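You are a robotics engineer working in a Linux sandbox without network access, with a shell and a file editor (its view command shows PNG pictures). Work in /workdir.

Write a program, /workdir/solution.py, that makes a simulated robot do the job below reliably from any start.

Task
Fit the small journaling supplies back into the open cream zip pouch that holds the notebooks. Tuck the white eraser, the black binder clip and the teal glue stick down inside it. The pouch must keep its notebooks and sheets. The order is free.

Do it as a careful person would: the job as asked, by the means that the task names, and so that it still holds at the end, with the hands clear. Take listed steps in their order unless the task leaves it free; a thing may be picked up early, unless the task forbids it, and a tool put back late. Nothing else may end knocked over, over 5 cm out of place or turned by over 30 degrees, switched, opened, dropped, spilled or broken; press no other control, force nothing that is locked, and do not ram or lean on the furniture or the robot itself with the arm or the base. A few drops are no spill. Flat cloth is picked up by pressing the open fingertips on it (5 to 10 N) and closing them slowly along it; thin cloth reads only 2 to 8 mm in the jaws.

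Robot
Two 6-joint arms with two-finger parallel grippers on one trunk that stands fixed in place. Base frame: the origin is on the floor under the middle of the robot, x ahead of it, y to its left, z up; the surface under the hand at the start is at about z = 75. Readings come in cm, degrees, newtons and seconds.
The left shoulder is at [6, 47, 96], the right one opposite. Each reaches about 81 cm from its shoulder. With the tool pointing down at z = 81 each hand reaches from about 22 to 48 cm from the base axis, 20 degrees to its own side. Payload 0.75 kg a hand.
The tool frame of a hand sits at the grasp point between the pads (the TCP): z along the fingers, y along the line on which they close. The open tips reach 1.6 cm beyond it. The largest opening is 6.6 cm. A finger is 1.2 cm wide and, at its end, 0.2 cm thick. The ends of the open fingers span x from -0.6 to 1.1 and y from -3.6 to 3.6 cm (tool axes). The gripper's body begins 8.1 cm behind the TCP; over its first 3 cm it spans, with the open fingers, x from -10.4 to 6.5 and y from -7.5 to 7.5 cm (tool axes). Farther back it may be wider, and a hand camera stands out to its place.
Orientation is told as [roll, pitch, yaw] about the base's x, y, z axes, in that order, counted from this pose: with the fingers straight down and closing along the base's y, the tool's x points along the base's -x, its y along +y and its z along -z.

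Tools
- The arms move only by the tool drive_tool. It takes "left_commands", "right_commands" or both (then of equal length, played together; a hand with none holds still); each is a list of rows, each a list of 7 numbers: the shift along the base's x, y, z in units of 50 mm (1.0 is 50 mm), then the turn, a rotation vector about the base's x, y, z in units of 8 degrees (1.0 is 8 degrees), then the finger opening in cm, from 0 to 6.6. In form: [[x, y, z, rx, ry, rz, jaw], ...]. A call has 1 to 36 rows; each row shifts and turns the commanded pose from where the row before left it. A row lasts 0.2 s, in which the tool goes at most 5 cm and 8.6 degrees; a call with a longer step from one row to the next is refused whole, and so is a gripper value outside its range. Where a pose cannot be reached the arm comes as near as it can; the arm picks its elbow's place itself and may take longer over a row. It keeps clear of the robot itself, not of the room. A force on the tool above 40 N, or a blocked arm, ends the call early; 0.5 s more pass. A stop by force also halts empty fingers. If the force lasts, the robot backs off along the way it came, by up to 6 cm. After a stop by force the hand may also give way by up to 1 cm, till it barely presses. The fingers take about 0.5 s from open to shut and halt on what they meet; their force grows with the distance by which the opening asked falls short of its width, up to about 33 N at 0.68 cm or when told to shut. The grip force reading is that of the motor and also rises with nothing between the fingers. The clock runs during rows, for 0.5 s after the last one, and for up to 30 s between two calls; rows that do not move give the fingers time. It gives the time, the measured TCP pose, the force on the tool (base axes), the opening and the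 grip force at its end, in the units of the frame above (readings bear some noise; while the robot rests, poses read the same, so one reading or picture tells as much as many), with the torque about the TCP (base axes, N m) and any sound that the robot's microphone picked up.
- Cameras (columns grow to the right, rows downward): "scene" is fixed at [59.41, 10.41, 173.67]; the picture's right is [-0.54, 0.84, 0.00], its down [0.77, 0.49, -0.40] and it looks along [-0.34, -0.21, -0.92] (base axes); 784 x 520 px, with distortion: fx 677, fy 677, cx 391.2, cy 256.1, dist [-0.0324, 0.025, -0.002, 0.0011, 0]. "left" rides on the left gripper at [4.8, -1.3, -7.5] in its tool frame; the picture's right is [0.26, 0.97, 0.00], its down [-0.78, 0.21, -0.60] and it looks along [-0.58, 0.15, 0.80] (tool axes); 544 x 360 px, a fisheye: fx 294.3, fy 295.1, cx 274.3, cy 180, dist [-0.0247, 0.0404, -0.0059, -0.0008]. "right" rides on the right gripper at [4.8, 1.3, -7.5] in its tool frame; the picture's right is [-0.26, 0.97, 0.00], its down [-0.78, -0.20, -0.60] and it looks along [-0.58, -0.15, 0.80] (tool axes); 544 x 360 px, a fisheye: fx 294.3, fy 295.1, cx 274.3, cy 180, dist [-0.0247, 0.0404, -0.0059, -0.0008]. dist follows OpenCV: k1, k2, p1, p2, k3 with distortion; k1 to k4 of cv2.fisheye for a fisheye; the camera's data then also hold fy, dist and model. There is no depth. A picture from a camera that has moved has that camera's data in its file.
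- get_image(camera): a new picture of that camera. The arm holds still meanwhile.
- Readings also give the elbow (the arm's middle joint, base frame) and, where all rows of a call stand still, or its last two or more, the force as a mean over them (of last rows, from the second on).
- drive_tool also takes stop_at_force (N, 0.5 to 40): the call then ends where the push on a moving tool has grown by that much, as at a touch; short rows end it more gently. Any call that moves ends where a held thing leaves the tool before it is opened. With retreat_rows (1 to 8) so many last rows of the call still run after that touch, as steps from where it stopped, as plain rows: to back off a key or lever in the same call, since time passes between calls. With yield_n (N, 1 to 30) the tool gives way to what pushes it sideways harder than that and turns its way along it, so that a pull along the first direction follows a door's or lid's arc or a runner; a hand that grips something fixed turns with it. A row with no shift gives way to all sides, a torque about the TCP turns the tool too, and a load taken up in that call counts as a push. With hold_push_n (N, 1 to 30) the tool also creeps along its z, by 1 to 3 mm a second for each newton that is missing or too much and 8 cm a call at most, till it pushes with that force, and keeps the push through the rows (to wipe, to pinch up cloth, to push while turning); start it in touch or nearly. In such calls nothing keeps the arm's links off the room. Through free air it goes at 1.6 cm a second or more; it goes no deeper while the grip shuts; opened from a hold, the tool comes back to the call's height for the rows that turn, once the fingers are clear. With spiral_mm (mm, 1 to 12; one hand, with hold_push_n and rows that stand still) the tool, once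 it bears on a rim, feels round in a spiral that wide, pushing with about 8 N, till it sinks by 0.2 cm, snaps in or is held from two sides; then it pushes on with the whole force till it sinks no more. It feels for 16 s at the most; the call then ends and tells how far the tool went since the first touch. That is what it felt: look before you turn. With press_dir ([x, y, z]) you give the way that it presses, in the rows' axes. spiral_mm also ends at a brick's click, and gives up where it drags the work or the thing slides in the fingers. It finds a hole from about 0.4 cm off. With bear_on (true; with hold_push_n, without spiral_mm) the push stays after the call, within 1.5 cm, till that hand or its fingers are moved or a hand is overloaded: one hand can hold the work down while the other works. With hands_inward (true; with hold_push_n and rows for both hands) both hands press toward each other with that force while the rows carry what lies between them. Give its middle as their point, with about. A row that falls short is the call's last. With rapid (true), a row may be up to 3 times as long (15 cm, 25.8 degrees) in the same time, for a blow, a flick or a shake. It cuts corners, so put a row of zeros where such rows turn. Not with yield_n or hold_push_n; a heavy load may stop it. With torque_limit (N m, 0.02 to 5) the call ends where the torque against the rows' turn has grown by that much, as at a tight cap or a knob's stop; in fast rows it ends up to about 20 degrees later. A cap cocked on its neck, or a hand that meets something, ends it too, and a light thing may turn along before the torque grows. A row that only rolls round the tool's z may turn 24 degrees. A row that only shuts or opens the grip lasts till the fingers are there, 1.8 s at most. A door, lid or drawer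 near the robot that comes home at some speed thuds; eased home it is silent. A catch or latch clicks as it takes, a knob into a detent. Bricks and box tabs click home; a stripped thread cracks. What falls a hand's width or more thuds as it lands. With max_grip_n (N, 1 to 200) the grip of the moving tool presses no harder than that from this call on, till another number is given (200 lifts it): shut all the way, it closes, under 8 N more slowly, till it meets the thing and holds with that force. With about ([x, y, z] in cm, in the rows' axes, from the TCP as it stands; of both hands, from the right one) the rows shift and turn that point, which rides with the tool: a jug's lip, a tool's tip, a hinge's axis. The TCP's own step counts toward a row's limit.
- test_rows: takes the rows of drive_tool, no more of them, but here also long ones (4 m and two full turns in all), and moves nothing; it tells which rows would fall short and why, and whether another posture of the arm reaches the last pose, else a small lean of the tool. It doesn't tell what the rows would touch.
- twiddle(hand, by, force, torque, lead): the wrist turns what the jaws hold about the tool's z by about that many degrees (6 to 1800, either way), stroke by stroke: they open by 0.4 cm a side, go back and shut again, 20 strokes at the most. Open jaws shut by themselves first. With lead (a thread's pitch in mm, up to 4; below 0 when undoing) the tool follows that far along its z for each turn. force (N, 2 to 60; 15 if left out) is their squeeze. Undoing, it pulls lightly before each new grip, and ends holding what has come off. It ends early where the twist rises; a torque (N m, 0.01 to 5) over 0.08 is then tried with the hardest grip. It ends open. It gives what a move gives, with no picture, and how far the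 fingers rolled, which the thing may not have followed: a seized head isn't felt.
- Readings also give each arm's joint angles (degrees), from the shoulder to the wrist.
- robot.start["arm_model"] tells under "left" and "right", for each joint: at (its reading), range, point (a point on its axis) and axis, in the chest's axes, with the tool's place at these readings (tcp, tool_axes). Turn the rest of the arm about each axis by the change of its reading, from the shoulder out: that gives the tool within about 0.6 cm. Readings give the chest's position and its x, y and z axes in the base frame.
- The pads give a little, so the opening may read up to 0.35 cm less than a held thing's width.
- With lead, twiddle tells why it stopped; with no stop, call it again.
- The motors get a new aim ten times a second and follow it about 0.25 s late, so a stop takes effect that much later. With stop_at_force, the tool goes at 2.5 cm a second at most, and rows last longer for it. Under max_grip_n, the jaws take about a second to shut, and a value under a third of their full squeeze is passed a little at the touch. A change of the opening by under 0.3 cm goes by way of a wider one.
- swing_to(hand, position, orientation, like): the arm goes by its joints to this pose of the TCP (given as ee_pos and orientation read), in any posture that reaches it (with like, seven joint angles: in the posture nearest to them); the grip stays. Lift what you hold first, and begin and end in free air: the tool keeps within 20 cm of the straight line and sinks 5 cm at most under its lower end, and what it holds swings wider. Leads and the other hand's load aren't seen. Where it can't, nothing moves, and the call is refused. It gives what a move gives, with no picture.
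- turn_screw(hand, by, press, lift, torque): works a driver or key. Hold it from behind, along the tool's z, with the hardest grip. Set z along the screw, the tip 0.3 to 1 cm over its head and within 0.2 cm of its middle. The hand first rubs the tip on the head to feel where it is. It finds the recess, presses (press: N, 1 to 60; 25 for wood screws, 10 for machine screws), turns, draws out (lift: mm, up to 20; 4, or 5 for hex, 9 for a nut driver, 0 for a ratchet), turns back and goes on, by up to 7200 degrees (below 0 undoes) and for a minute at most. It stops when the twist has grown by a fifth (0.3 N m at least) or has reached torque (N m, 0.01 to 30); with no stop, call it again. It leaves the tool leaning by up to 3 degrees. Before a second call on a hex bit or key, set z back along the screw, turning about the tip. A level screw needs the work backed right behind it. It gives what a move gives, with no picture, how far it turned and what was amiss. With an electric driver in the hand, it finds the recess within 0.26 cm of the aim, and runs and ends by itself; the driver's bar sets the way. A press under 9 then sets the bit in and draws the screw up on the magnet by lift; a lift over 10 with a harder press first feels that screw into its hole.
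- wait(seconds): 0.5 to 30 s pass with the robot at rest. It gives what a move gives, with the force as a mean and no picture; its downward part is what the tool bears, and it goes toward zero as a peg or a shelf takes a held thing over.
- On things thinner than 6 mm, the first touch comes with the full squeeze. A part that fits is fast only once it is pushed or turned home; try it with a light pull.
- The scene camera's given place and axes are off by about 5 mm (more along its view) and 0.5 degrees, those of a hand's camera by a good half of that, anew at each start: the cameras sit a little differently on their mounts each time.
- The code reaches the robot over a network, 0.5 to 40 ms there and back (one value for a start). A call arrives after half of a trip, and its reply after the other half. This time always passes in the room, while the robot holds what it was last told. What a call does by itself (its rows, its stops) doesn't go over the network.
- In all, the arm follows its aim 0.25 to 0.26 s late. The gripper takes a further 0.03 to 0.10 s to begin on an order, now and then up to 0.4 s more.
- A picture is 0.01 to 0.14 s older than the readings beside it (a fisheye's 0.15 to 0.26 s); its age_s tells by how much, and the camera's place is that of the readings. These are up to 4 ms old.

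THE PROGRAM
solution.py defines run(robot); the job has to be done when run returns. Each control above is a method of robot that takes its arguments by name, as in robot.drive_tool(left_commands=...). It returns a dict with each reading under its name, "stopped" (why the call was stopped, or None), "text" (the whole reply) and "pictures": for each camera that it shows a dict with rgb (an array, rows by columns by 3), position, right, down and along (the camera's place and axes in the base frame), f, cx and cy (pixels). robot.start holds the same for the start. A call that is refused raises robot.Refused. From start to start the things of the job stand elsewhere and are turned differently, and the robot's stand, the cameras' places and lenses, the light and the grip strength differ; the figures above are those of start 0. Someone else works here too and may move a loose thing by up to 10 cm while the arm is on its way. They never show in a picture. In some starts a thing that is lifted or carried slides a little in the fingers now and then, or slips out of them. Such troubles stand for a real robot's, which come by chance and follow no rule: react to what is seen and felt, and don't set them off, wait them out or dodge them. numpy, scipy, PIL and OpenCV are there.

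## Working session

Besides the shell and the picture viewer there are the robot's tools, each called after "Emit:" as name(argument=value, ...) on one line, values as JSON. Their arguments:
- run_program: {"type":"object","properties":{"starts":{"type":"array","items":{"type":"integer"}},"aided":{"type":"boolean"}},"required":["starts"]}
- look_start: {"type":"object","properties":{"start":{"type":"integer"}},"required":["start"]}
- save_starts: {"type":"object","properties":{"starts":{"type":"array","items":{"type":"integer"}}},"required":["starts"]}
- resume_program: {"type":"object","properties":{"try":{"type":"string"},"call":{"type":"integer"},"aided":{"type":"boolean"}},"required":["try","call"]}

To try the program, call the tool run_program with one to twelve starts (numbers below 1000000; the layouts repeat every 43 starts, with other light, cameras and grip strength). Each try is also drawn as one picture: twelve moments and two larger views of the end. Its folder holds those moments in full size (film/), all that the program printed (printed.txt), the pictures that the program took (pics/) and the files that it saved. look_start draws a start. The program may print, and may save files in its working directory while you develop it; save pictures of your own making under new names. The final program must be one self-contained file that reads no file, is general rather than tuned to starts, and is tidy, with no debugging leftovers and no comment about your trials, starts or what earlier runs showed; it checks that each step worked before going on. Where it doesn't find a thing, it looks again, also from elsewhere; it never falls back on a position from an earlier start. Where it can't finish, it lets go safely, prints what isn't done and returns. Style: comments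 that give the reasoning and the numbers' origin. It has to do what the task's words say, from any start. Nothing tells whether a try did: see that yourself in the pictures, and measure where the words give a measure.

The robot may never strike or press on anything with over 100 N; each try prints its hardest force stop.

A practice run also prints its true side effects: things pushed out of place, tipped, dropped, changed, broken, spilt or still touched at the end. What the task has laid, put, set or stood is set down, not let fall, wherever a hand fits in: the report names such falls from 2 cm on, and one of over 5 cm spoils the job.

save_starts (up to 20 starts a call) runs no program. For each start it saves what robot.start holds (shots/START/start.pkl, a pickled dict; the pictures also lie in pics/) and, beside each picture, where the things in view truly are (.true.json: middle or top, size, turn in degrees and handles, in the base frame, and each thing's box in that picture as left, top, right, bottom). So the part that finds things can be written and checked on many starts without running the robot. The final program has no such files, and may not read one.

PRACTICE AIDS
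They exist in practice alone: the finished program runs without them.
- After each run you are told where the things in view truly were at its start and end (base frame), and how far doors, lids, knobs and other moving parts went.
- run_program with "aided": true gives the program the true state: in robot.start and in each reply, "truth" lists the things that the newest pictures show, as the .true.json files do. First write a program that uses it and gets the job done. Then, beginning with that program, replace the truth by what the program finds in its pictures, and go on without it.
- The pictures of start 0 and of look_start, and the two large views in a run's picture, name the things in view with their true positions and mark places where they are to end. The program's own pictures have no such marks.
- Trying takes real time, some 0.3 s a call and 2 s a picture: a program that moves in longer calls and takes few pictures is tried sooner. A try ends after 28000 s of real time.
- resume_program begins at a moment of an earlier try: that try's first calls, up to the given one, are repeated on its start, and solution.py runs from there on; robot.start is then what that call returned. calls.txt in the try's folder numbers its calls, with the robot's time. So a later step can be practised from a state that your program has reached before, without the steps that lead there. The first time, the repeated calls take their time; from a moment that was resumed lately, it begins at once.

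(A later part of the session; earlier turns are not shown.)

```bash
cd /workdir && sed -n 262,280p parts/50_job.py; cat parts/10_geometry.py parts/17_things.py parts/20_arm.py
```

```text
        """Bare table in front of the robot, where the scene picture shows no sharp edge; nearest first."""
        disc = grid_points(np.arange(-4.5, 5, 0.3), np.arange(-4.5, 5, 0.3), [0]).reshape(32, 32, 3)
        sharpness = np.linalg.norm(self.scene.layer(1.5)[1][..., :2], axis=-1)
        spots = [at_height(near, TABLE), *grid_points(range(27, 44, 4), range(-24, 25, 6), [TABLE])]
        costs = [np.linalg.norm((spot - near)[:2]) / 4 + 150 * (sample(sharpness, self.scene.pixels(spot + disc)) > 0.6).mean()
                 * (np.linalg.norm((spot - near)[:2]) > 3) for spot in spots]
        return [spots[index] for index in np.argsort(costs) if self.clearance(spots[index] + 0.5 * UP) > 6.5]

    def plan_move(self, supply, pose):
        """A grasp, and a pose to set the thing down at from which it can be taken for the pouch."""
        moves = self.plans(supply, pose, False)
        moves = [plan for arm in self.arms for flip in (True, False)
                 for plan in [plan for plan in moves if plan[1] is arm and (plan[2].pose.axes[:, 1] @ pose.axes[:, 1] > 0) == flip][:2]]
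        best = None
        for rank, spot in enumerate(self.free_spots(pose.origin)):
            for spin in range(0, 360, 360 if standing(pose) else 30):
                target = Pose(at_height(spot, pose.origin[2]), turn(UP * spin) @ pose.axes)
                for comfort, arm, grasp in moves:
                    there = target @ pose.inverse() @ grasp.pose
from contextlib import suppress
from copy import copy
from itertools import chain, product

import cv2
import numpy as np
from scipy.linalg import block_diag
from scipy.spatial import ConvexHull
from scipy.spatial.transform import Rotation

# ---------------------------------------------------------------- geometry (cm, degrees)

AHEAD, LEFT, UP = np.eye(3)
FINGERS_DOWN = np.diag([-1.0, 1.0, -1.0])    # the tool's axes at orientation [0, 0, 0]
TABLE = 75.0


def turn(vector):
    """Rotation matrix of a rotation vector in degrees."""
    return cv2.Rodrigues(np.radians(np.asarray(vector, float)))[0]


def turn_between(old, new):
    return Rotation.from_matrix(new @ old.T).as_rotvec(degrees=True)


def level(heading):
    return turn(UP * heading) @ AHEAD


def bearing(vector):
    return np.degrees(np.arctan2(vector[1], vector[0]))


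def wrap(angle):
    return (angle + 180) % 360 - 180


def at_height(point, z):
    return np.array([point[0], point[1], z])


def hand_axes(heading, tilt=0, camera_up=False):
    """Fingers leaning by tilt from straight down toward the heading, closing level.

    The hand's camera is then on the underside; half a roll brings it to the top."""
    return turn(UP * heading) @ turn(-LEFT * tilt) @ FINGERS_DOWN @ turn(UP * 180 * camera_up)


class Pose:
    """Where a rigid thing is: its origin and its axes (columns) in the base frame."""

    def __init__(self, origin, axes):
        self.origin, self.axes = np.asarray(origin, float), axes

    @classmethod
    def upright(cls, origin, heading):
        return cls(origin, turn(UP * heading))

    @property
    def heading(self):
        return bearing(self.axes[:, 0])

    def place(self, points):
        return np.asarray(points, float) @ self.axes.T + self.origin

    def local(self, points):
        return (np.asarray(points, float) - self.origin) @ self.axes

    def inverse(self):
        return Pose(self.local(np.zeros(3)), self.axes.T)

    def shifted(self, shift):
        return Pose(self.origin + shift, self.axes)

    def __matmul__(self, other):
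        return Pose(self.place(other.origin), self.axes @ other.axes)


def alike(one, other, distance, angle):
    return np.linalg.norm(one.origin - other.origin) < distance and np.linalg.norm(turn_between(one.axes, other.axes)) < angle


def grid_points(xs, ys, zs):
    return np.array([(x, y, z) for x in xs for y in ys for z in zs], float)


class Block:
    """An upright box that the hand has to keep clear of."""

    def __init__(self, pose, low, high):
        self.pose, self.low, self.high = pose, np.array(low, float), np.array(high, float)

    def distance(self, points):
        local = self.pose.local(points)
        outside = np.maximum(self.low - local, local - self.high)
        return (np.linalg.norm(np.maximum(outside, 0), axis=-1) + np.minimum(outside.max(-1), 0)).min()


# The plate that carries the two arms, as the scene camera shows it.
PLATFORM = Block(Pose.upright([0, 0, 0], 0), [-25, -62, 0], [17, 62, 83.3])



# ---------------------------------------------------------------- the things

def barrel(*rings):
    return [(x, radius * np.cos(angle), radius * np.sin(angle)) for x, radius in rings for angle in np.arange(20) * np.pi / 10]


# A supply's frame sits in the middle of its bounding box. x runs along it, from the end that the
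# jaws take to the foot that goes into the pouch first; y runs across the jaws.
# Between the black fingers, a white thing stands out by its brightness more than by its colour,
# and the cap's lit dome stands out from its shaded side.
DOME = (-4.85, 0.5), (-4.7, 1.0), (-4.35, 1.24)
GLUE_SHAPE = Shape([Solid(barrel(*DOME, (-1.3, 1.24)), TEAL), Solid(barrel((-1.3, 1.17), (4.85, 1.17)), GREY)])
HELD_GLUE_SHAPE = Shape([Solid(barrel(*DOME), TEAL), Solid(barrel((-4.35, 1.15), (-1.3, 1.24)), TEAL),
                         Solid(barrel((-1.3, 1.17), (4.85, 1.17)), WHITE)])
ERASER_SHAPE, HELD_ERASER_SHAPE = (Shape([Solid(grid_points([-3.1, 3.1], [-1.08, 1.08], [-0.6, 0.57]), tone)])
                                   for tone in (GREY, (GREY + 2 * PALE) / 3))
CLIP_PROFILE = [(-2.65, 0.81), (-1.15, 0.81), (-0.65, 0), (-1.15, -0.81), (-2.65, -0.81)]
CLIP_WIRE = np.array([(-0.65, 1.1, 0), (-0.15, 0.55, 0), (2.1, 0.6, -0.1), (2.58, 0.28, -0.15)])
CLIP_SHAPE = Shape([Solid([(x, y, z) for x, z in CLIP_PROFILE for y in (-1.6, 1.6)], BLACK)],
                   polyline([*CLIP_WIRE, *(CLIP_WIRE * [1, -1, 1])[::-1]], PLAIN, 0.6))
CLIP_REVERSED = Pose.upright([-3.3, 0, 0], 180)    # with the body in the same place


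class Supply:
    """size: along x, y, z. rests: the ways it can stand or lie, the usual one first.
    quality: the least that its outline gets in a clear view."""

    def __init__(self, name, shape, size, rests, quality, held_shape=None):
        self.name, self.shape, self.size, self.quality = name, shape, np.array(size), quality
        self.held_shape = held_shape or shape
        self.rests = [Pose(UP * (TABLE + self.extent(turn(spin), UP) / 2), turn(spin)) for spin in rests]
        self.corners = grid_points(*np.outer(self.size, [-0.5, 0.5]))

    def extent(self, axes, direction):
        return np.abs(direction @ axes) @ self.size

    def certain(self, seen):
        return seen.in_view > 0.85 and seen.quality > self.quality and seen.relief > 0.3

    def likely(self, seen):
        return seen.quality > 0.75 * self.quality and seen.relief > 0.12


GLUE = Supply("glue stick", GLUE_SHAPE, (9.7, 2.45, 2.45), [LEFT * 90, UP * 0], 0.4, HELD_GLUE_SHAPE)
ERASER = Supply("eraser", ERASER_SHAPE, (6.2, 2.2, 1.2), [UP * 0, AHEAD * 90], 0.48, HELD_ERASER_SHAPE)
CLIP = Supply("binder clip", CLIP_SHAPE, (5.3, 3.2, 1.65), [UP * 0], 0.28)

# The pouch's frame sits in the middle of its mouth; x runs toward the zip's slider. The rim is
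# a pale band 0.55 cm wide round the lens-shaped mouth; the yellow notebook marks the middle.
RIM, BOOKS = 87.5, 85.85    # heights of the rim and of the tallest notebook
RIM_X = [-10.6, -9, -7, -5, -2.5, 0, 2.5, 4.5, 6, 7.3, 8.7]
RIM_LEFT = np.transpose([RIM_X, [0.46, 0.99, 1.97, 2.54, 2.83, 2.97, 3.19, 3.26, 2.86, 1.84, 0.42], np.zeros(11)])
RIM_RIGHT = np.transpose([RIM_X, [0.3, -0.27, -1.73, -2.66, -3.31, -3.6, -3.38, -2.78, -1.94, -0.91, 0.12], np.zeros(11)])


def band(line):
    """Both borders of the rim along one side, the inner one without the ends where the sides meet."""
    across = np.cross(np.gradient(line, axis=0), UP)
    across *= 0.28 / np.linalg.norm(across, axis=1, keepdims=True)
    return polyline(line + across, PALE, 0.8) + polyline((line - across)[-2:0:-1], PALE)


def bulge(middle, side, shift):
    """The canvas gives way round this x, on one side (1 left, -1 right) or on both (0)."""
    def bend(points):
        x, y, z = points.T
        return np.outer(np.exp(-((x - middle) / 4.5) ** 2) * (z > -1) * (side * (y - 0.3) >= 0), shift)
    return bend


POUCH_SHAPE = Shape(
    lines=band(RIM_RIGHT) + band(RIM_LEFT[::-1]) + polyline(
        [(x, y, BOOKS - RIM) for x, y in ((7, 0.72), (-7.2, 0.72), (-7.2, -0.55), (7, -0.55))], YELLOW, 0.7),
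    bends=[bulge(-3.5, 1, 0.5 * LEFT), bulge(-3.5, -1, 0.6 * LEFT), bulge(2.5, 1, 0.3 * LEFT), bulge(2.5, -1, 0.4 * LEFT),
           bulge(-11, 0, 0.4 * AHEAD), bulge(-11, 0, 0.3 * LEFT)])
POUCH_REST = Pose.upright(UP * RIM, 0)


def pouch_blocks(pouch):
    """The body, and the narrow beak by which the rim overhangs it at the end without the slider."""
    return [Block(pouch, [-9, -3.7, TABLE - RIM], [11.5, 3.7, 0.2]), Block(pouch, [-11.4, -1.6, -8], [-9, 1.6, 0.2])]

# ---------------------------------------------------------------- the arms

OPEN = 6.6
CLEAR_HEIGHT = RIM + 3    # a hand may truly be 2 cm lower than read
# The hand's body in tool axes is a cross: the finger rail, a big bracket toward -x, the camera
# toward +x, and the wrist behind them. Extents from the robot's data sheet and the scene picture.
HAND_BODY = np.vstack([
    grid_points([-3.5, 0, 3], np.linspace(-7.5, 7.5, 9), [-8.1, -11]),
    grid_points([-10.4, -8, -6], [-2.6, 0, 2.6], [-8.6, -12]),
    grid_points([4, 6.4], [-2.4, 0, 2.4], [-7.2, -9]),
    grid_points([-3.5, 0, 3.5], [-3.5, 0, 3.5], [-15, -20])])


def finger_points(gap):
    """Outline of the two fingers, which thicken from 0.2 cm at the tip to 4 cm at the rail."""
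    return np.array([(x, side * y, 1.6 - 9.7 * t) for t in np.linspace(0, 1, 8) for side in (-1, 1)
                     for y in (gap / 2, gap / 2 + 0.2 + 4 * t) for x in (-0.6 - t, 1.1 + t)])


def finger_solids(gap):
    """What hides the camera's view: each finger's wedge, and the round cover at its root."""
    wedge = [(x, y, z) for z, xs, ys in ((1.7, (-0.2, 1.0), (0, 0.3)), (-4.5, (-1.3, 1.9), (0, 3.2))) for x in xs for y in ys]
    cover = [(0.4 + 2.1 * np.cos(a), y, -5.2 + 2.1 * np.sin(a)) for a in np.arange(12) * np.pi / 6 for y in (0.3, 4.2)]
    return [(np.array(part) + [0, gap / 2, 0]) * [1, side, 1] for part in (wedge, cover) for side in (-1, 1)]


class Arm:
    """One arm: closed-form kinematics, and moves that make up for its soft, sticking joints."""

    JOINTS = [0, 1, 3, 4, 5, 6]    # of the seven readings, the third is no real joint
    # Folded over the robot's own plate: out of the scene camera's view and of the other arm's way.
    PARKED = np.array([100.0, -32, 118, 0, 94, 0])

    def __init__(self, robot, name):
        self.robot, self.name = robot, name
        self.side = 1 if name == "left" else -1
        model = robot.start["arm_model"][name]
        _, shoulder, _, elbow, _, wrist, _ = np.array(model["point"])
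        self.shoulder = shoulder + robot.start["chest position"]
        self.upper, self.fore = np.linalg.norm(elbow - shoulder), np.linalg.norm(wrist - elbow)
        self.hand = np.linalg.norm(model["tcp"] - wrist)
        outward = level(-self.side * model["at"][0])
        self.crank = bearing([(elbow - shoulder)[2], (elbow - shoulder) @ outward]) - model["at"][1]
        self.limits = np.array(model["range"])[self.JOINTS].T
        self.jaw = OPEN
        self.read(robot.start)
        self.commanded, self.lead = self.pose, np.zeros(6)
        self.mount = self.pose.inverse() @ Picture(robot.start["pictures"][name]).camera
        self.load = self.source = None    # what it holds, and the pose at which it took it

    def look(self):
        parts = finger_solids(self.gap) + ([self.load.corners] if self.load else [])
        return Picture(self.robot.get_image(camera=self.name)["pictures"][self.name], map(self.pose.place, parts))

    def lowest(self, pose):
        """Height of the lowest point of the hand, and of what it holds, at this pose."""
        return pose.place(np.vstack([HAND_BODY, finger_points(self.jaw), *([self.load.corners] if self.load else [])]))[:, 2].min()

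    def raised(self, pose):
        return pose.shifted(UP * max(0, CLEAR_HEIGHT - self.lowest(pose)))

    def forward(self, q):
        base = turn(-UP * self.side * q[0])
        fore = base @ turn(LEFT * (q[1] + q[2]))
        axes = fore @ turn(-UP * self.side * q[3]) @ turn(LEFT * q[4]) @ turn(-UP * self.side * q[5])
        upper = base @ turn(LEFT * (q[1] + self.crank))
        return Pose(self.shoulder + self.upper * upper[:, 2] + self.fore * fore[:, 2] + self.hand * axes[:, 2], axes)

    def inverse(self, pose):
        """Joint angles with the elbow up and the wrist bent forward; an arm too short stretches."""
        wrist = pose.origin - self.hand * pose.axes[:, 2] - self.shoulder
        cosine = (wrist @ wrist - self.upper ** 2 - self.fore ** 2) / (2 * self.upper * self.fore)
        bend = np.arccos(np.clip(cosine, -1, 1))
        upper = (bearing([wrist[2], np.hypot(*wrist[:2])])
                 - bearing([self.upper + self.fore * np.cos(bend), self.fore * np.sin(bend)]))
        fore = upper + np.degrees(bend)
        rest = (turn(UP * bearing(wrist)) @ turn(LEFT * fore)).T @ pose.axes
        return np.array([-self.side * bearing(wrist), upper - self.crank, fore - upper + self.crank,
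                         -self.side * bearing(rest[:, 2]), np.degrees(np.arccos(np.clip(rest[2, 2], -1, 1))),
                         -self.side * bearing([-rest[2, 0], rest[2, 1]])])

    def ease(self, pose):
        """Degrees left before a joint limit, a straight elbow or a straight wrist; below 0 out of reach."""
        q = self.inverse(pose)
        return min((q - self.limits[0]).min() - 3, (self.limits[1] - q).min() - 3, q[2] - self.crank - 12, q[4] - 10)

    def read(self, reply):
        self.reply = reply
        axes = Rotation.from_euler("xyz", reply[self.name + "_orientation"], degrees=True).as_matrix()
        self.pose = Pose(reply[self.name + "_ee_pos"], axes @ FINGERS_DOWN)
        self.q = self.inverse(self.pose)
        self.gap = reply[self.name + "_finger_gap"]

    def play(self, pose):
        """How far each joint trails its command while it moves: friction, more with a long lever."""
        lever = (np.hypot(*(pose.origin - self.shoulder)[:2]) - 50) / 20
        return np.array([0.17, 1.15 + 0.18 * lever, 0.32, 0.2, 0.28, 0.24])

    def aim(self, q, lead):
        """The pose to command for these angles. The elbow follows a fifth of the shoulder's lead by itself."""
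        return self.forward(q + lead - [0, 0, 0.2 * lead[1], 0, 0, 0])

    def rows_to(self, pose):
        """Rows of drive_tool (5 cm, 8 degrees a unit) that take the command on to this pose."""
        shift, spin = pose.origin - self.commanded.origin, turn_between(self.commanded.axes, pose.axes)
        count = int(max(1, np.ceil(np.linalg.norm(shift) / 4.9), np.ceil(np.linalg.norm(spin) / 8.4)))
        self.commanded = pose
        return [[*map(float, shift / 5 / count), *map(float, spin / 8 / count), float(self.jaw)]] * count

    def drive(self, rows, **options):
        for first in range(0, len(rows), 36):
            self.read(self.robot.drive_tool(**{self.name + "_commands": rows[first:first + 36]}, **options))
            if self.reply["stopped"]:    # a stop resets the command to where the tool is
                self.commanded, self.lead = self.pose, np.zeros(6)
                return False
        return True

    def follow(self, path, give=None):
        """Go through these joint angles, each joint commanded ahead by its play. False if stopped.

        With give, it feels its way down: the force reading is mostly friction, but the soft arm
        falls behind by 1 cm for about 6.5 N. It stops, and eases off, once that lag has grown by give."""
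        model = self.aim(self.q, self.lead)
        # What the command holds beyond the play is the sag under gravity: keep it.
        sag, twist = self.commanded.origin - model.origin, model.axes.T @ self.commanded.axes
        start, last, lead, run, rows, lags, arrived = self.q, self.q, self.lead, np.zeros(6), [], [], True
        for q in [*path, path[-1]]:
            step, last = q - last, q
            run = np.where(run * step >= 0, run + step, step)
            lead = np.where(np.abs(run) > 0.12, np.sign(run) * self.play(self.forward(q)), lead)
            ahead = self.aim(q, lead)
            rows += self.rows_to(Pose(ahead.origin + sag, ahead.axes @ twist))
            if give:
                if not self.drive(rows):
                    return False
                lags.append(self.pose.origin[2] - self.forward(q).origin[2])
                rows, arrived = [], lags[-1] < min(0.25, np.median(lags)) + give
                if not arrived:
                    rows = self.rows_to(self.commanded.shifted(UP * lags[-1]))
                    break
        if not self.drive(rows):
            return False
        play = self.play(self.pose)
        self.lead = np.where(np.abs(self.q - start) > 0.25, np.sign(lead) * play,
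                             np.clip(lead + last - self.q, -play, play))
        return arrived

    def line(self, *goals, step=3.0, give=None):
        """Straight lines through the goals, step cm in each row of 0.2 s."""
        path, here = [], self.pose
        for goal in goals:
            shift, spin = goal.origin - here.origin, turn_between(here.axes, goal.axes)
            count = int(max(1, np.ceil(np.linalg.norm(shift) / step), np.ceil(np.linalg.norm(spin) / 7)))
            path += [self.inverse(Pose(here.origin + shift * k / count, turn(spin * k / count) @ here.axes))
                     for k in range(1, count + 1)]
            here = goal
        return self.follow(path, give)

    def miss(self, goal):
        return np.linalg.norm(self.pose.origin - goal.origin)

    def creep(self, goal):
        """A line in legs of 1 cm, each set out afresh from the reading, so that errors do not add up."""
        start = self.pose.origin
        for share in np.linspace(0, 1, int(self.miss(goal)) + 2)[1:]:
            leg = Pose(start + (goal.origin - start) * share, goal.axes)
            if not self.line(leg, step=0.4):    # in a stretched arm, friction alone can read as 40 N
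                self.line(leg, step=0.25)

    def bob(self, rise, give=None):
        """Up or down by the shoulder alone. With the other joints at rest the lag is steady to
        0.1 cm, so a light touch shows, and nothing scrapes sideways on what is touched."""
        lever = np.hypot(*(self.pose.origin - self.shoulder)[:2])
        heights = np.linspace(0, rise, int(abs(rise) / 0.2) + 2)[1:]
        return self.follow([self.q - [0, np.degrees(height / lever), 0, 0, 0, 0] for height in heights], give)

    def joint_path(self, goal):
        """Even steps in joint space, each short enough for one row."""
        probe = [self.forward(q) for q in np.linspace(self.q, goal, 13)]
        rows = np.cumsum([0] + [max(np.linalg.norm(b.origin - a.origin) / 4.2,
                                    np.linalg.norm(turn_between(a.axes, b.axes)) / 7.6, 1e-3)
                                for a, b in zip(probe, probe[1:])])
        shares = np.interp(np.linspace(0, rows[-1], int(rows[-1]) + 2)[1:], rows, np.linspace(0, 1, 13))
        return [self.q + (goal - self.q) * share for share in shares]

    def rise(self):
        if self.lowest(self.pose) < CLEAR_HEIGHT - 1:
            self.line(self.raised(self.pose), step=2)

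    def swing(self, goal):
        """Up, then through joint space to these angles, the way arched to keep the hand high."""
        self.rise()
        path = self.joint_path(goal)
        for index, q in enumerate(path[:-1]):
            pose = self.forward(q)
            # Raised by the shoulder joint alone, which cannot run into a limit of the wrist.
            lack = max(0, CLEAR_HEIGHT - self.lowest(pose)) / np.hypot(*(pose.origin - self.shoulder)[:2])
            path[index] = q - np.array([0, np.degrees(lack), 0, 0, 0, 0])
        return self.follow(path)

    def park(self):
        if np.abs(self.q - self.PARKED).max() > 5:
            self.swing(self.PARKED)

    def set_jaws(self, opening):
        """A stop by force halts the fingers too, so the order is given again."""
        self.jaw = opening
        return any(self.drive(self.rows_to(self.commanded)) for _ in range(3))
```

```bash
cd /workdir && cat parts/15_vision.py dev/tail.py build.sh dev/tucklog.sh
```

```text
# ---------------------------------------------------------------- seeing

# What sets a surface off from its surroundings, as weights on the logarithms of red, green and
# blue. Only differences across an edge are used, so exposure and colour cast drop out. The wooden
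# table is richer in red than in blue by a logarithm of about 0.4, in light and in shade alike;
# white, black and steel are not. Glossy black mirrors the wood, so its darkness has to count too.
GREY, BLACK, PALE = np.array([[-4, 0, 4], [-4.5, -0.5, 3.5], [-1.5, 0, 3.5]])
TEAL, YELLOW, WHITE, PLAIN = np.array([[-2, 2, 0], [1.5, 1.5, -3], [0.5, 0, 2.5], [0, 0, 0]])


class Picture:
    """A picture with its camera's model. A hand's own fingers and load are blanked out."""

    def __init__(self, shot, blanks=()):
        u, _, v = np.linalg.svd(np.transpose([shot["right"], shot["down"], shot["along"]]))
        self.camera = Pose(shot["position"], u @ v)
        self.focal, self.centre = np.array([shot["f"], shot["fy"]]), np.array([shot["cx"], shot["cy"]])
        self.lens, self.fisheye = np.array(shot["dist"], float), shot["model"] == "fisheye"
        self.rgb = np.asarray(shot["rgb"], np.float32)
        self.free = np.ones(self.rgb.shape[:2], np.float32)
        for corners in blanks:
            hull = cv2.convexHull(np.int32(self.pixels(corners)))
            cv2.fillConvexPoly(self.free, hull, 0)
            cv2.polylines(self.free, [hull], True, 0, 16)    # the camera's mount is some 3 mm off
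        self.layers = {}

    def unmasked(self):
        whole = copy(self)
        whole.free, whole.layers = np.ones_like(self.free), {}
        return whole

    def pixels(self, points):
        x, y, z = np.moveaxis(self.camera.local(points), -1, 0)
        k = self.lens
        if self.fisheye:
            radius = np.hypot(x, y) + 1e-9
            angle = np.minimum(np.arctan2(radius, z), 1.5)
            scale = angle * np.polyval([*k[::-1], 1], angle ** 2) / radius
            return np.stack([x * scale, y * scale], -1) * self.focal + self.centre
        x, y = x / z, y / z
        r2 = x * x + y * y
        scale = np.polyval([k[4], k[1], k[0], 1], r2) + 2 * (k[2] * y + k[3] * x)
        return np.stack([x * scale + k[3] * r2, y * scale + k[2] * r2], -1) * self.focal + self.centre

    def pixels_per_cm(self, point):
        return self.focal[0] / np.linalg.norm(point - self.camera.origin)

    def layer(self, blur):
        """At this blur: the log colours, and each edge's sharpness with its doubled direction."""
        if blur not in self.layers:
            smooth = cv2.GaussianBlur(self.rgb, (0, 0), blur)
            down, right = np.gradient(smooth, axis=(0, 1))
            energy = (right ** 2 + down ** 2).sum(2) + 1e-6
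            # Measured against the steepest slope nearby, an edge peaks at 1 whatever its contrast.
            # The floor, a slope of 1 to 4 grey levels across the blur, keeps grain and wood figure out.
            floor = 3 * ((0.7 + smooth.mean(2) / 85) / blur) ** 2
            window = cv2.getStructuringElement(cv2.MORPH_ELLIPSE, (2 * round(2 * blur + 1) + 1,) * 2)
            scale = self.free / (cv2.dilate(energy, window) + floor)
            edges = np.dstack([(right ** 2 - down ** 2).sum(2) * scale, 2 * (right * down).sum(2) * scale, self.free])
            self.layers[blur] = np.log(smooth + 12), edges
        return self.layers[blur]

    def probe(self, outline, origins, axes, blur, reach=0.15):
        """Per pose and outline point: how sharp an edge runs along it and how well the tone steps
        across it (both -1 to 1), the colour reach cm inside, whether it is in view, and its length."""
        colours, edges = self.layer(blur)
        points, steps, tones = outline
        at, ahead = (self.pixels(origins[:, None] + p @ axes.transpose(0, 2, 1)) for p in (points, points + steps))
        length = np.linalg.norm(ahead - at, axis=-1) + 1e-9
        inward = (ahead - at)[..., ::-1] * [1, -1] / length[..., None]
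        edge = sample(edges, at)
        sharp = edge[..., 0] * (inward[..., 0] ** 2 - inward[..., 1] ** 2) + edge[..., 1] * 2 * inward.prod(-1)
        inward *= max(1.5 * blur + 0.5, reach * self.pixels_per_cm(origins[0]))
        inside, outside = sample(colours, at + inward), sample(colours, at - inward)
        return sharp, np.tanh(((inside - outside) * tones).sum(-1)), inside, edge[..., 2], length

    def support(self, outline, origins, axes, blur):
        """Per pose and outline point: its support (-1 to 1), whether it is in view, and its length."""
        sharp, contrast, _, in_view, length = self.probe(outline, origins, axes, blur)
        return np.where(outline[2].any(1), 0.65 * sharp + 0.35 * contrast * in_view, sharp), in_view, length


def sample(image, pixels):
    return cv2.remap(image, np.float32(pixels), None, cv2.INTER_LINEAR)


class Solid:
    """A convex part of a thing, of one tone."""

    def __init__(self, corners, tone):
        hull = ConvexHull(corners)
        self.planes, self.tone = hull.equations, tone
        # Each edge once per face it bounds, running anticlockwise as seen from outside that face.
        ends, faces = [], []
        for face, (triangle, neighbours) in enumerate(zip(hull.points[hull.simplices], hull.neighbors)):
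            sense = int(np.sign(np.cross(triangle[1] - triangle[0], triangle[2] - triangle[0]) @ self.planes[face, :3]))
            ends += [[triangle[(k + sense) % 3], triangle[(k - sense) % 3]] for k in range(3)]
            faces += [[face, neighbour] for neighbour in neighbours]
        self.ends, self.faces = np.array(ends), np.array(faces)
        normals = self.planes[self.faces, :3]
        self.creases = ((normals[:, 0] * normals[:, 1]).sum(1) < 0.65) & (self.faces[:, 0] < self.faces[:, 1])

    def contour(self, eye):
        front = (self.planes @ [*eye, 1] > 0)[self.faces]
        return ([(start, end, self.tone, 1) for start, end in self.ends[front[:, 0] & ~front[:, 1]]]
                + [(start, end, PLAIN, 0.7) for start, end in self.ends[front.all(1) & self.creases]])

    def hides(self, points, eye):
        normals = self.planes[:, :3].T
        rate = (eye - points) @ normals + 1e-9
        crossing = -(points @ normals + self.planes[:, 3] + 0.04) / rate
        return np.where(rate < 0, crossing, 0).max(1) < np.where(rate > 0, crossing, 1).min(1)


def polyline(points, tone, weight=1):
    """Fixed lines of a shape; seen from above, the toned surface lies to their left."""
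    points = np.array(points, float)
    return [(start, end, tone, weight) for start, end in zip(points, points[1:])]


class Shape:
    """What a thing looks like: the contours of its solids, and fixed lines.

    bends are the ways in which a soft thing yields: functions that tell how far each point moves."""

    def __init__(self, solids=(), lines=(), bends=()):
        self.solids, self.lines, self.bends = solids, list(lines), bends

    def bent(self, outline, amounts):
        points, steps, tones = outline
        return points + sum(amount[:, None, None] * bend(points) for amount, bend in zip(amounts.T, self.bends)), steps, tones

    def outline(self, eye, count):
        """Points spread evenly over the lines as seen from eye, with their directions and tones."""
        lines = self.lines + [line for solid in self.solids for line in solid.contour(eye)]
        starts, ends, tones, weights = map(np.array, zip(*lines))
        lengths = weights * np.linalg.norm(np.cross(ends - starts, eye - starts), axis=1) / ((eye - starts) ** 2).sum(1)
        totals = np.cumsum([0, *lengths])
        place = np.interp((np.arange(count) + 0.5) / count * totals[-1], totals, np.arange(len(totals)))
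        line = place.astype(int)
        steps = (ends - starts)[line]
        points = starts[line] + steps * (place - line)[:, None]
        shown = ~np.any([np.zeros(count, bool), *(solid.hides(points, eye) for solid in self.solids)], 0)
        return points[shown], 0.02 * (steps / lengths[line, None] * weights[line, None] * totals[-1] / count)[shown], tones[line][shown]


class Sighting:
    """A shape at a pose in a picture.

    quality is the mean support for its outline. Clutter often matches two or three sides of a
    thing, so relief tells how the weakest quarter of its first solid's outline stands out."""

    def __init__(self, picture, shape, pose, amounts):
        outline = shape.bent(shape.outline(pose.local(picture.camera.origin), 160), amounts[None])
        view = outline, pose.origin[None], pose.axes[None], max(0.8, round(0.04 * picture.pixels_per_cm(pose.origin)))
        support, in_view, length = picture.support(*view)
        self.pose, self.in_view, self.length = pose, in_view.mean(), length.sum()
        self.quality, self.relief = support.mean() / max(self.in_view, 0.3), 0
        if shape.solids:
            tone = shape.solids[0].tone
            own = (outline[2] == tone).all(1) & (in_view > 0.5)
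            contrast, colours = (values[own] for values in picture.probe(*view, 0.35)[1:3])
            # Teal stands out from wood as grey does. On its own scale it reads 0.65 or more, grey 0.2 at most.
            right_colour = (colours @ TEAL > 0.5) == np.array_equal(tone, TEAL)
            self.relief = np.sort([0, *contrast * right_colour])[:own.sum() // 4 + 1].mean()


def fit(picture, shape, guess, shifts, turns, effort=3000):
    """The pose near guess whose outline the picture supports best.

    shifts and turns are rows of vectors (cm, degrees): the ways in which the guess may be wrong,
    each as long as its standard deviation. A swarm of poses is drawn from them and then bred,
    on a less and less blurred picture."""
    ways = block_diag(shifts, turns, np.eye(len(shape.bends)))
    random = np.random.default_rng(0)
    swarm = random.normal(size=(effort, len(ways))) * random.uniform(0.3, 1.3, (effort, 1))
    scale = picture.pixels_per_cm(guess.origin)
    # A step of 1 cm, of 20 degrees or of 2 bends moves an outline by about 1 cm.
    stride = np.minimum(1 / np.linalg.norm(ways / np.repeat([1, 20, 2], [3, 3, len(shape.bends)]), axis=1), 2)
    best = guess
    for width in np.geomspace(0.3, 0.02, 14):
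        blur = max(0.8, round(width * scale * 0.6))
        change = swarm @ ways
        origins = guess.origin + change[:, :3]
        axes = Rotation.from_rotvec(change[:, 3:6], degrees=True).as_matrix() @ guess.axes
        outline = shape.outline(best.local(picture.camera.origin), 48 if width > 0.2 else 110)
        support, in_view, length = picture.support(shape.bent(outline, change[:, 6:]), origins, axes, blur)
        # Summed by length, so that matching all of a thing beats matching one face of it.
        merit = ((support - 0.15 * in_view) * length).sum(1) / np.median(length.sum(1))
        order = np.argsort(0.006 * (swarm ** 2).sum(1) - merit)[:24]
        best = Pose(origins[order[0]], axes[order[0]])
        parent, one, other = swarm[order[random.integers(24, size=(3, effort // 10))]]
        swarm = np.vstack([swarm[order], parent + 0.6 * (one - other) + random.normal(size=parent.shape) * width * stride * 0.7])
    return Sighting(picture, shape, best, change[order[0], 6:])


def proposals(picture, shape, rest, count):
    """The likeliest poses on the whole table for a thing that rests like the pose rest.

    The picture is redrawn as seen from above, and the thing's outline slid over it at each heading."""
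    cell, span = 0.3, 40
    points, steps, tones = shape.outline(rest.local(rest.origin + 300 * UP), 150)
    points, steps = rest.place(points)[tones.any(1)], steps[tones.any(1)] @ rest.axes.T
    tones = tones[tones.any(1)]
    middle = at_height(points.mean(0), 0)
    rest, points = rest.shifted(-middle), points - middle
    ground = np.stack(np.meshgrid(np.arange(18, 85, cell), np.arange(-58, 68, cell), [np.median(points[:, 2])]), -1)[:, :, 0]
    pixels = picture.pixels(ground)
    colours = cv2.GaussianBlur(sample(picture.layer(0.8)[0], pixels), (0, 0), 0.8)
    in_view = cv2.erode(sample(picture.free, pixels), np.ones((5, 5)))
    slopes = {}
    for tone in np.unique(tones, axis=0):
        slope = np.float32(np.gradient(colours @ tone, axis=(1, 0)))
        slopes[tuple(tone)] = slope * in_view / np.sqrt((slope ** 2).sum(0) + 0.3 ** 2)
    headings, scores = np.arange(0, 360, 10), []
    for heading in headings:
        cells = np.round((points @ turn(UP * heading).T)[:, 1::-1] / cell).astype(int) + span
        inward = steps @ turn(UP * (heading + 90)).T / np.linalg.norm(steps, axis=1, keepdims=True)
        score = 0
        for tone, slope in slopes.items():
            for axis in (0, 1):
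                kernel = np.zeros((2 * span + 1,) * 2, np.float32)
                np.add.at(kernel, tuple(cells.T), inward[:, axis] * (tones == tone).all(1))
                score = score + cv2.filter2D(slope[axis], -1, kernel, borderType=cv2.BORDER_CONSTANT)
        scores.append(score)
    best = np.max(scores, 0)
    peaks = np.argwhere(best == cv2.dilate(best, np.ones((17, 17))))
    peaks = sorted(map(tuple, peaks), key=lambda peak: -best[peak])[:count]
    # Which end is which often shows only in details that this coarse match leaves out.
    return [[Pose.upright(at_height(ground[peak], 0), headings[np.argmax([score[peak] for score in scores])] + flip) @ rest
             for flip in (0, 180)] for peak in peaks]


def refit(picture, shape, guess, across, depth, tilt, spin, effort=3000):
    """A fit whose doubts lie across and along the line of sight, in tilt, and about the vertical."""
    ray = guess.origin - picture.camera.origin
    sight = np.linalg.svd([ray])[2]
    return fit(picture, shape, guess, sight * [[depth], [across], [across]], np.diag([tilt, tilt, spin]), effort)


def search(picture, shape, rest, count, effort=700):
    """Sightings all over the table, the best first. A hand's camera may point 2 to 6 degrees off."""
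    depth, tilt = (1.0, 2.0) if picture.fisheye else (0.1, 0.1)
    found = [max((refit(picture, shape, guess, 0.5, depth, tilt, 8, effort) for guess in guesses), key=lambda seen: seen.quality)
             for guesses in proposals(picture, shape, rest, count)]
    return sorted(found, key=lambda seen: -seen.quality)


# ======== development logging (not part of the solution)
import builtins, pickle, time as _time
_LOG=open('log.txt','w'); _REC=[]; _S={'n':0,'truth':{},'pic':None,'job':None}
def log(*a): builtins.print(*a,file=_LOG,flush=True)
def print(*a): builtins.print(*a); log('!!',*a)
_NAMES={id(GLUE_SHAPE):'glue stick',id(HELD_GLUE_SHAPE):'glue stick',id(ERASER_SHAPE):'eraser',id(HELD_ERASER_SHAPE):'eraser',id(CLIP_SHAPE):'binder clip',id(POUCH_SHAPE):'canvas zip pouch'}
def _pp(p): return (p.origin.copy(),p.axes.copy())
def _tpouch():
    t=_S['truth'].get('canvas zip pouch')
    if t:
        k=np.array(t['corners']); P=Pose.upright(at_height(t['centre'],0),bearing(k[0]-k[1]+k[3]-k[2]))
        if 'TP' not in _S or np.linalg.norm(P.origin-_S['TP'].origin)>1.2: _S['TP']=P; log('  true pouch',P.origin.round(1),round(P.heading))
        return _S['TP']
def _where(n):
    t=_S['now'].get(n); P=_tpouch()
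    return '' if not(t and P) else f"{n[:2]}{P.local(t['centre']).round(1)} t{t.get('tilt')} {t.get('foot_top_z')}"
class _Tipped(Exception): pass
class _Robot:
    def __init__(s,r): s.r=r; s.start=r.start; s.Refused=r.Refused; s.t=0
    def drive_tool(s,**k):
        _S['n']+=1; o=s.r.drive_tool(**k); s.t=o['time_s']
        h='left' if 'left_commands' in k else 'right'; a=[a for a in _S['job'].arms if a.name==h][0]
        _REC.append(dict(kind='drive',n=_S['n'],who=[__import__('sys')._getframe(i).f_code.co_name for i in (2,3,4,5)],rows=len(k[h+'_commands']),cmd=a.commanded.origin.copy(),pos=np.array(o[h+'_ee_pos']),force=np.array(o[h+'_contact_force']),gap=o[h+'_finger_gap'],stop=o['stopped']))
        if o['stopped']: log('STOP',_S['n'],o['stopped'])
        return o
    def get_image(s,camera):
        _S['n']+=1; o=s.r.get_image(camera=camera); _S['pic']=f"{_S['n']:03d}_{camera}"
        _S['now']={t['name']:t for t in o.get('truth',[])}; _S['truth'].update(_S['now'])
        if _S['now'].get('canvas zip pouch',{}).get('centre',[0,0,99])[2]<79: _S['tipped']=_S.get('tipped',0)+1
        if _S.get('tipped',0)>1: log('!! TIPPED'); raise _Tipped
        arm=[a for a in _S['job'].arms if a.name==camera]
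        _REC.append(dict(kind='pic',pic=_S['pic'],truth=_S['now'],gap=arm[0].gap if arm else None,tool=_pp(arm[0].pose) if arm else None,load=(arm[0].load.supply.name,_pp(arm[0].load.pose)) if arm and arm[0].load else None,pouch=_pp(_S['job'].pouch) if _S['job'].pouch else None)); return o
_pinit=Picture.__init__
def _pi(s,*a): _pinit(s,*a); s.name=_S['pic']
Picture.__init__=_pi
_search,_fit=search,fit; _depth=[0]
def search(picture,shape,rest,count,*a):
    _depth[0]+=1; r=_search(picture,shape,rest,count,*a); _depth[0]-=1; n=_NAMES[id(shape)]; t=_S['now'].get(n)
    _REC.append(dict(kind='search',pic=picture.name,name=n,rest=_pp(rest),found=[(_pp(x.pose),x.quality,x.in_view) for x in r]))
    return r
def fit(picture,shape,guess,shifts,turns,effort=3000):
    r=_fit(picture,shape,guess,shifts,turns,effort)
    if not _depth[0]:
        n=_NAMES[id(shape)]; who=__import__('sys')._getframe(1).f_code.co_name; who=__import__('sys')._getframe(2).f_code.co_name if who=='refit' else who
        _REC.append(dict(kind='fit',who=who,pic=picture.name,name=n,guess=_pp(guess),shifts=shifts,turns=turns,effort=effort,pose=_pp(r.pose),q=r.quality,v=r.in_view))
        if who!='<genexpr>': log(f'  {picture.name} {who} {n[:2]} q{r.quality:.2f} r{r.relief:.2f} v{r.in_view:.2f} d{guess.local(r.pose.origin).round(1)} w{(turn_between(guess.axes,r.pose.axes)@guess.axes).round()}')
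    return r
def _wrap(cls,name,before=None,after=None):
    f=getattr(cls,name)
    def g(s,*a,**k):
        if before: before(s,*a,**k)
        r=f(s,*a,**k)
        if after: after(r,s,*a,**k)
        return r
    setattr(cls,name,g)
def _cand(r,s,picture,supply):
    t=_S['now'].get(supply.name)
    log(f'  {picture.name} cand {supply.name[:2]}',' '.join(f"{x.quality:.2f}/{x.relief:.2f}@{x.pose.origin[:2].round().astype(int)}"+('*' if t and np.linalg.norm((x.pose.origin-t['centre'])[:2])<4 else '') for x in r[:3]), f"true {t['centre']} {t['yaw']}" if t and supply is _S.get('sup') else '')
_wrap(Job,'candidates',after=_cand)
_wrap(Job,'locate',before=lambda s,sup:(_S.update(sup=sup),log(f'== {sup.name} t={s.robot.t}')),after=lambda r,s,sup:log('  located',r.origin.round(1),round(r.heading)))
_wrap(Job,'take',before=lambda s,sup,p,a,g:log(f'take {a.name} hd{bearing(g.pose.axes[:,2]):.0f} tilt{np.degrees(np.arccos(-g.pose.axes[2,2])):.0f} open{g.opening:.1f} cost{g.cost:.1f} comfort{s.comfort(a,g):.0f} q{a.inverse(g.pose).round()}'),
      after=lambda r,s,sup,p,a,g:log(f'  taken gap {a.gap} foot{a.load.foot.round(1)} tilt{a.load.tilt:.0f}'))
_wrap(Job,'set_down',before=lambda s,a,g:log('set_down',g.origin.round()))
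_wrap(Job,'plan_move',before=lambda *a:_S.update(c=_time.process_time()),after=lambda r,*a:log('  plan_move',bool(r),round(_time.process_time()-_S['c'],1),'s'))
def _sp(r,s,a):
    _S['P']=r[1]; log(f'tuck {a.name} q{a.q.round()} tilt{a.load.tilt:.0f} foot{a.load.foot.round(1)}'); _S['in']=a; _state(a,False)
def _state(a,look=True):
    if not a.load or not _S['truth'] and not _S.get('P'): return
    if look and _S['truth']: a.look()
    L=a.load; P=_S['P']; T=a.pose@L.pose
    log(f"   believed centre{(P.local(T.origin)+RIM*UP).round(1)} foot{(P.local(a.pose.place(L.foot))+RIM*UP).round(1)} | {_where(L.supply.name)} "+(' '.join(f"{m[:2]}{_tpouch().local(_S['now'][m]['centre'])[1]:.1f}" for m in ('kraft card','grey notebook','yellow notebook') if m in _S['now']) if _tpouch() else ''))
_wrap(Job,'sight_pouch',after=_sp)
_wrap(Arm,'bob',after=lambda r,a,*x,**k:(log('   sink',r) if k.get('give') else log('   hop'),_S.get('in') is a and _state(a)))
_wrap(Arm,'creep',after=lambda r,a,*x,**k:_S.get('in') is a and _state(a))
_wrap(Arm,'line',after=lambda r,a,*x,**k:k.get('give') and (log('   sink',r),_S.get('in') is a and _state(a)))
def _done(r,s,a):
    _S['in']=None
    if _S['truth']: a.look(); log('  END',' | '.join(filter(None,map(_where,('glue stick','eraser','binder clip')))),_S['truth']['canvas zip pouch']['centre'])
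_wrap(Job,'tuck',after=_done)
_wrap(Job,'check_load',after=lambda r,s,a,p:log(f'  {p.name} check_load foot{a.load.foot.round(1)} tilt{a.load.tilt:.0f} lean{a.load.lean:.0f}'))
_wrap(Job,'poke',before=lambda s,a:log('   sink poke'))
_wrap(Job,'sinks',after=lambda r,s,a:log('   gone',r,a.gap))
_wrap(Job,'recover',before=lambda s:_S.update({'in':None}))
_wrap(Job,'__init__',after=lambda r,s,robot:_S.update(job=s))
_run=run
def run(robot):
    _S['now']={}
    try: _run(_Robot(robot))
    except _Tipped: print('pouch tipped')
    finally: pickle.dump(_REC,open('rec.pkl','wb')); log('cpu',round(_time.process_time()))
cat /workdir/parts/*.py > /workdir/solution.py; [ "$1" = final ] || cat /workdir/dev/tail.py >> /workdir/solution.py
# tucklog.sh RUN ITEM(gl|er|bi)
awk -v it="$2" '/^==/{on=(substr($2,1,2)==it)} on&&(/sight_pouch|^tuck|believed|sink|END|!!|STOP|check_load/)' /workdir/runs/$1/log.txt | sed -E 's/believed centre\[[^]]*\] //; s/ +/ /g; s/\[ /[/g; s/ (gr|ye)-?[0-9.]+//g' | awk '/sink/{printf "%s>", ($2=="True"?"FREE":"hit"); next} {print}' | cut -c1-150
```

View /workdir/start0/pics/000_scene.png

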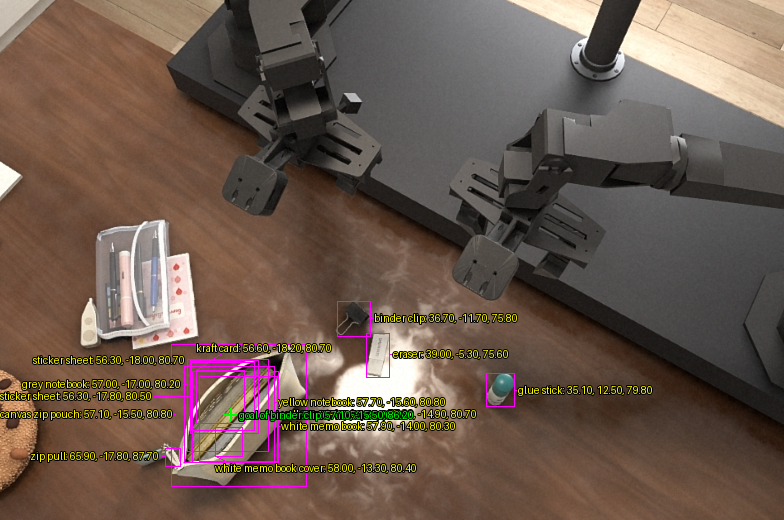

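```bash
cd /workdir && ls runs | tail -12; for s in 38 21 32; do echo "--- $s"; sh dev/tucklog.sh 026_start$s bi | tail -32; done
```

```text
025_start24
025_start27
025_start29
025_start41
026_start21
026_start25
026_start29
026_start30
026_start32
026_start33
026_start36
026_start38
--- 38
 479_right sight_pouch ca q0.59 r0.00 v0.66 d[-0.1 -0.2 -0.3] w[-1. -1. 1.]
 481_right sight_pouch ca q0.53 r0.00 v1.00 d[-0.3 -0.3 0.3] w[-1. 0. -1.]
 483_right check_load foot[-3.1 -0.3 4.4] tilt50 lean-2
 483_right sight_pouch ca q0.33 r0.00 v0.26 d[-0.1 0. 0.3] w[0. -0. 2.]
tuck right q[29. 44. 61. 49. 39. 88.] tilt50 foot[-3.1 -0.3 4.4]
 foot[-4.2 0.3 88.6] | bi[-6. -1.4 91.9] t83 [88.8, 95.0] kr-3.6
 foot[-1.2 -1.4 88.1] | bi[-2.9 -2.9 91.4] t83 [88.3, 94.5] kr-3.6
FREE> foot[-1.5 -1.8 83.5] | bi[-3.1 -3.2 86.9] t81 [83.8, 90.0] kr-3.6
!! binder clip: the notebooks are not where they seemed
hit>hit> 554_right sight_pouch ca q0.57 r0.00 v0.70 d[-0. -0.1 -0.1] w[-1. -1. -0.]
 556_right sight_pouch ca q0.53 r0.00 v1.00 d[-0.5 -0.3 -0.1] w[-1. -0. -0.]
 558_right check_load foot[-3.4 -0.2 5.1] tilt51 lean-0
 558_right sight_pouch ca q0.33 r0.00 v0.25 d[0.1 0.1 0.2] w[-0. -0. 2.]
tuck right q[29. 45. 60. 50. 40. 89.] tilt51 foot[-3.4 -0.2 5.1]
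 foot[-4.3 0.9 88. ] | bi[-5.9 -0.5 91. ] t81 [87.9, 94.1] kr-3.6
 foot[-1.3 -1.2 88.2] | bi[-2.8 -2.4 91.2] t81 [88.1, 94.3] kr-3.6
FREE> foot[-1.8 -1.8 83.5] | bi[-3.1 -2.9 86.5] t79 [83.4, 89.6] kr-3.6
!! binder clip: the notebooks are not where they seemed
 595_right sight_pouch ca q0.60 r0.00 v0.65 d[-0.4 -0.3 -0.7] w[-1. -1. 0.]
 597_right sight_pouch ca q0.52 r0.00 v1.00 d[-0.1 -0.2 0.5] w[-0. -0. -0.]
 599_right check_load foot[-3.5 -0.1 5.1] tilt52 lean0
 599_right sight_pouch ca q0.33 r0.00 v0.24 d[0.1 0.2 -0. ] w[-0. -0. 1.]
tuck right q[28. 43. 62. 51. 41. 87.] tilt52 foot[-3.5 -0.1 5.1]
 foot[-4.5 -0.2 88.8] | bi[-6.2 -1.4 91.7] t81 [88.6, 94.9] kr-3.6
 foot[-1.1 -1.1 88.1] | bi[-2.7 -2.3 91. ] t81 [87.9, 94.1] kr-3.6
hit> foot[-1.4 -1.4 86. ] | bi[-2.9 -2.5 88.9] t80 [85.8, 92.0] kr-3.6
 foot[-1.5 -1.4 86.4] | bi[-3. -2.5 89.4] t80 [86.3, 92.5] kr-3.6
 foot[-1.5 -3.7 86.4] | bi[-3. -4.8 89.3] t82 [86.2, 92.4] kr-3.8
FREE> foot[-1.7 -3.8 85.1] | bi[-3.1 -5. 88. ] t81 [84.9, 91.1] kr-3.8
FREE> foot[-1.2 -3.6 82. ] | bi[-2.7 -4.8 85. ] t82 [81.8, 88.1] kr-3.5
 END gl[-8.2 -0.2 80.9] t7 [75.9, 85.9] | bi[-3.6 -3.3 85.7] t56 [82.7, 88.7] [67.1, -5.8, 80.6]
!! All three are in the pouch.
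--- 21
 408_right sight_pouch ca q0.60 r0.00 v0.73 d[0.9 -0.2 0.8] w[-3. 2. -3.]
 410_right sight_pouch ca q0.50 r0.00 v1.00 d[-0.1 -0.4 0.2] w[-1. -0. -2.]
 412_right check_load foot[-3. -0.1 4.5] tilt53 lean-2
 412_right sight_pouch ca q0.23 r0.00 v0.23 d[-0.6 0.4 0.2] w[0. -0. 2.]
 416_right sight_pouch ca q0.60 r0.00 v0.70 d[0.8 -0. 0.7] w[-0. 1. -3.]
 418_right sight_pouch ca q0.51 r0.00 v1.00 d[0. -0.7 0.4] w[-1. -1. -1.]
 420_right check_load foot[-3.1 -0.1 4.7] tilt53 lean-2
 420_right sight_pouch ca q0.09 r0.00 v0.20 d[0.1 0.1 0.1] w[-0. 0. 0.]
 425_right sight_pouch ca q0.59 r0.00 v0.72 d[0.8 -0. 0.7] w[0. 1. -2.]
 427_right sight_pouch ca q0.50 r0.00 v1.00 d[-0.2 -0.6 0.1] w[-1. 1. -1.]
 429_right check_load foot[-3.1 -0.1 4.8] tilt53 lean-3
 429_right sight_pouch ca q0.27 r0.00 v0.27 d[-0.2 0.1 0.4] w[0. 0. 1.]
!! binder clip: the pouch does not show clearly
 434_right sight_pouch ca q0.56 r0.00 v0.77 d[1.2 0.1 0.5] w[1. 0. -3.]
 436_right sight_pouch ca q0.54 r0.00 v1.00 d[0.1 -0.6 0.2] w[-1. 0. -2.]
 438_right check_load foot[-3.6 -0.1 4.8] tilt54 lean-2
 438_right sight_pouch ca q0.32 r0.00 v0.24 d[-0.5 0.5 -0. ] w[-0. 0. 1.]
tuck right q[26. 44. 60. 54. 44. 88.] tilt54 foot[-3.6 -0.1 4.8]
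 foot[-4.3 -0.5 88.4] | bi[-6. -1.3 91.9] t80 [88.8, 95.0] kr-2.7
 foot[-1.3 -1.3 88. ] | bi[-3. -2.1 91.5] t80 [88.4, 94.6] kr-2.7
hit> foot[-1.6 -1.5 84.6] | bi[-3.1 -2.3 88.2] t79 [85.1, 91.3] kr-2.7
 foot[-1.6 -1.6 85. ] | bi[-3.2 -2.4 88.5] t78 [85.4, 91.6] kr-2.7
 foot[-1.3 -3.1 85.1] | bi[-3. -3.9 88.6] t80 [85.5, 91.7] kr-3.3
FREE> foot[-1.4 -3.2 83.9] | bi[-3.2 -4.1 87.5] t80 [84.4, 90.6] kr-2.9
FREE> foot[-0.8 -3.3 80.8] | bi[-2.7 -4.2 84.3] t80 [81.2, 87.4] kr-3.2
 END gl[-8.3 -0.3 80.9] t7 [75.9, 85.9] | er[-11.3 -13.1 75.6] t0 [75.0, 76.2] | bi[-2.6 -4.1 82.7] t72 [79.9, 85.6] [66.9, -5.8, 80.6]
!! binder clip: it went down outside the pouch
!! binder clip: it is not to be seen
!! binder clip: it is not to be seen
!! binder clip: it is not to be seen
!! binder clip: it is not to be seen
!! Not in the pouch: binder clip.
--- 32
hit> 343_right sight_pouch ca q0.58 r0.00 v0.67 d[-0.7 0.5 -0.3] w[1. -0. 0.]
 345_right sight_pouch ca q0.46 r0.00 v1.00 d[-0.5 0.1 0.1] w[1. -0. -0.]
 347_right check_load foot[-3.1 0.1 3.6] tilt51 lean-0
 347_right sight_pouch ca q0.33 r0.00 v0.28 d[-0.3 -0.8 -0. ] w[0. -0. -0.]
tuck right q[33. 44. 66. 56. 21. 95.] tilt51 foot[-3.1 0.1 3.6]
 foot[-4.1 1.3 88.4] | bi[-5.6 0.8 90.9] t89 [87.8, 93.9] kr-2.8
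 foot[-1.3 -1. 88.2] | bi[-2.7 -1.6 90.7] t89 [87.7, 93.7] kr-2.8
hit> foot[-1.3 -1.4 85.6] | bi[-2.6 -1.9 88.1] t88 [85.1, 91.1] kr-2.8
 foot[-1.3 -1.5 86.1] | bi[-2.6 -2. 88.7] t88 [85.6, 91.7] kr-2.8
 foot[-1.3 -3.4 86.1] | bi[-2.7 -4.1 88.4] t89 [85.4, 91.5] kr-3.3
FREE> foot[-1.2 -3.7 84.9] | bi[-2.5 -4.4 87.2] t88 [84.1, 90.2] kr-3.5
FREE> foot[-1.2 -3.5 83.3] | bi[-2.6 -4.2 85.5] t88 [82.5, 88.6] kr-3.7
hit> foot[-1. -3.3 85.2] | bi[-2.3 -3.4 79.9] t85 [76.8, 83.1] kr-3.5
FREE> foot[-1.3 -3.5 83.2] | bi[-2.9 -3.3 77.8] t89 [74.8, 80.8] kr-3.8
 END gl[-7.9 -0.7 80.7] t12 [75.6, 85.8] | er[-20.3 -5.7 75.6] t0 [75.0, 76.2] | bi[-3.4 -3.3 77.7] t90 [74.6, 80.8] [67.2, -6.0, 80.6]
```

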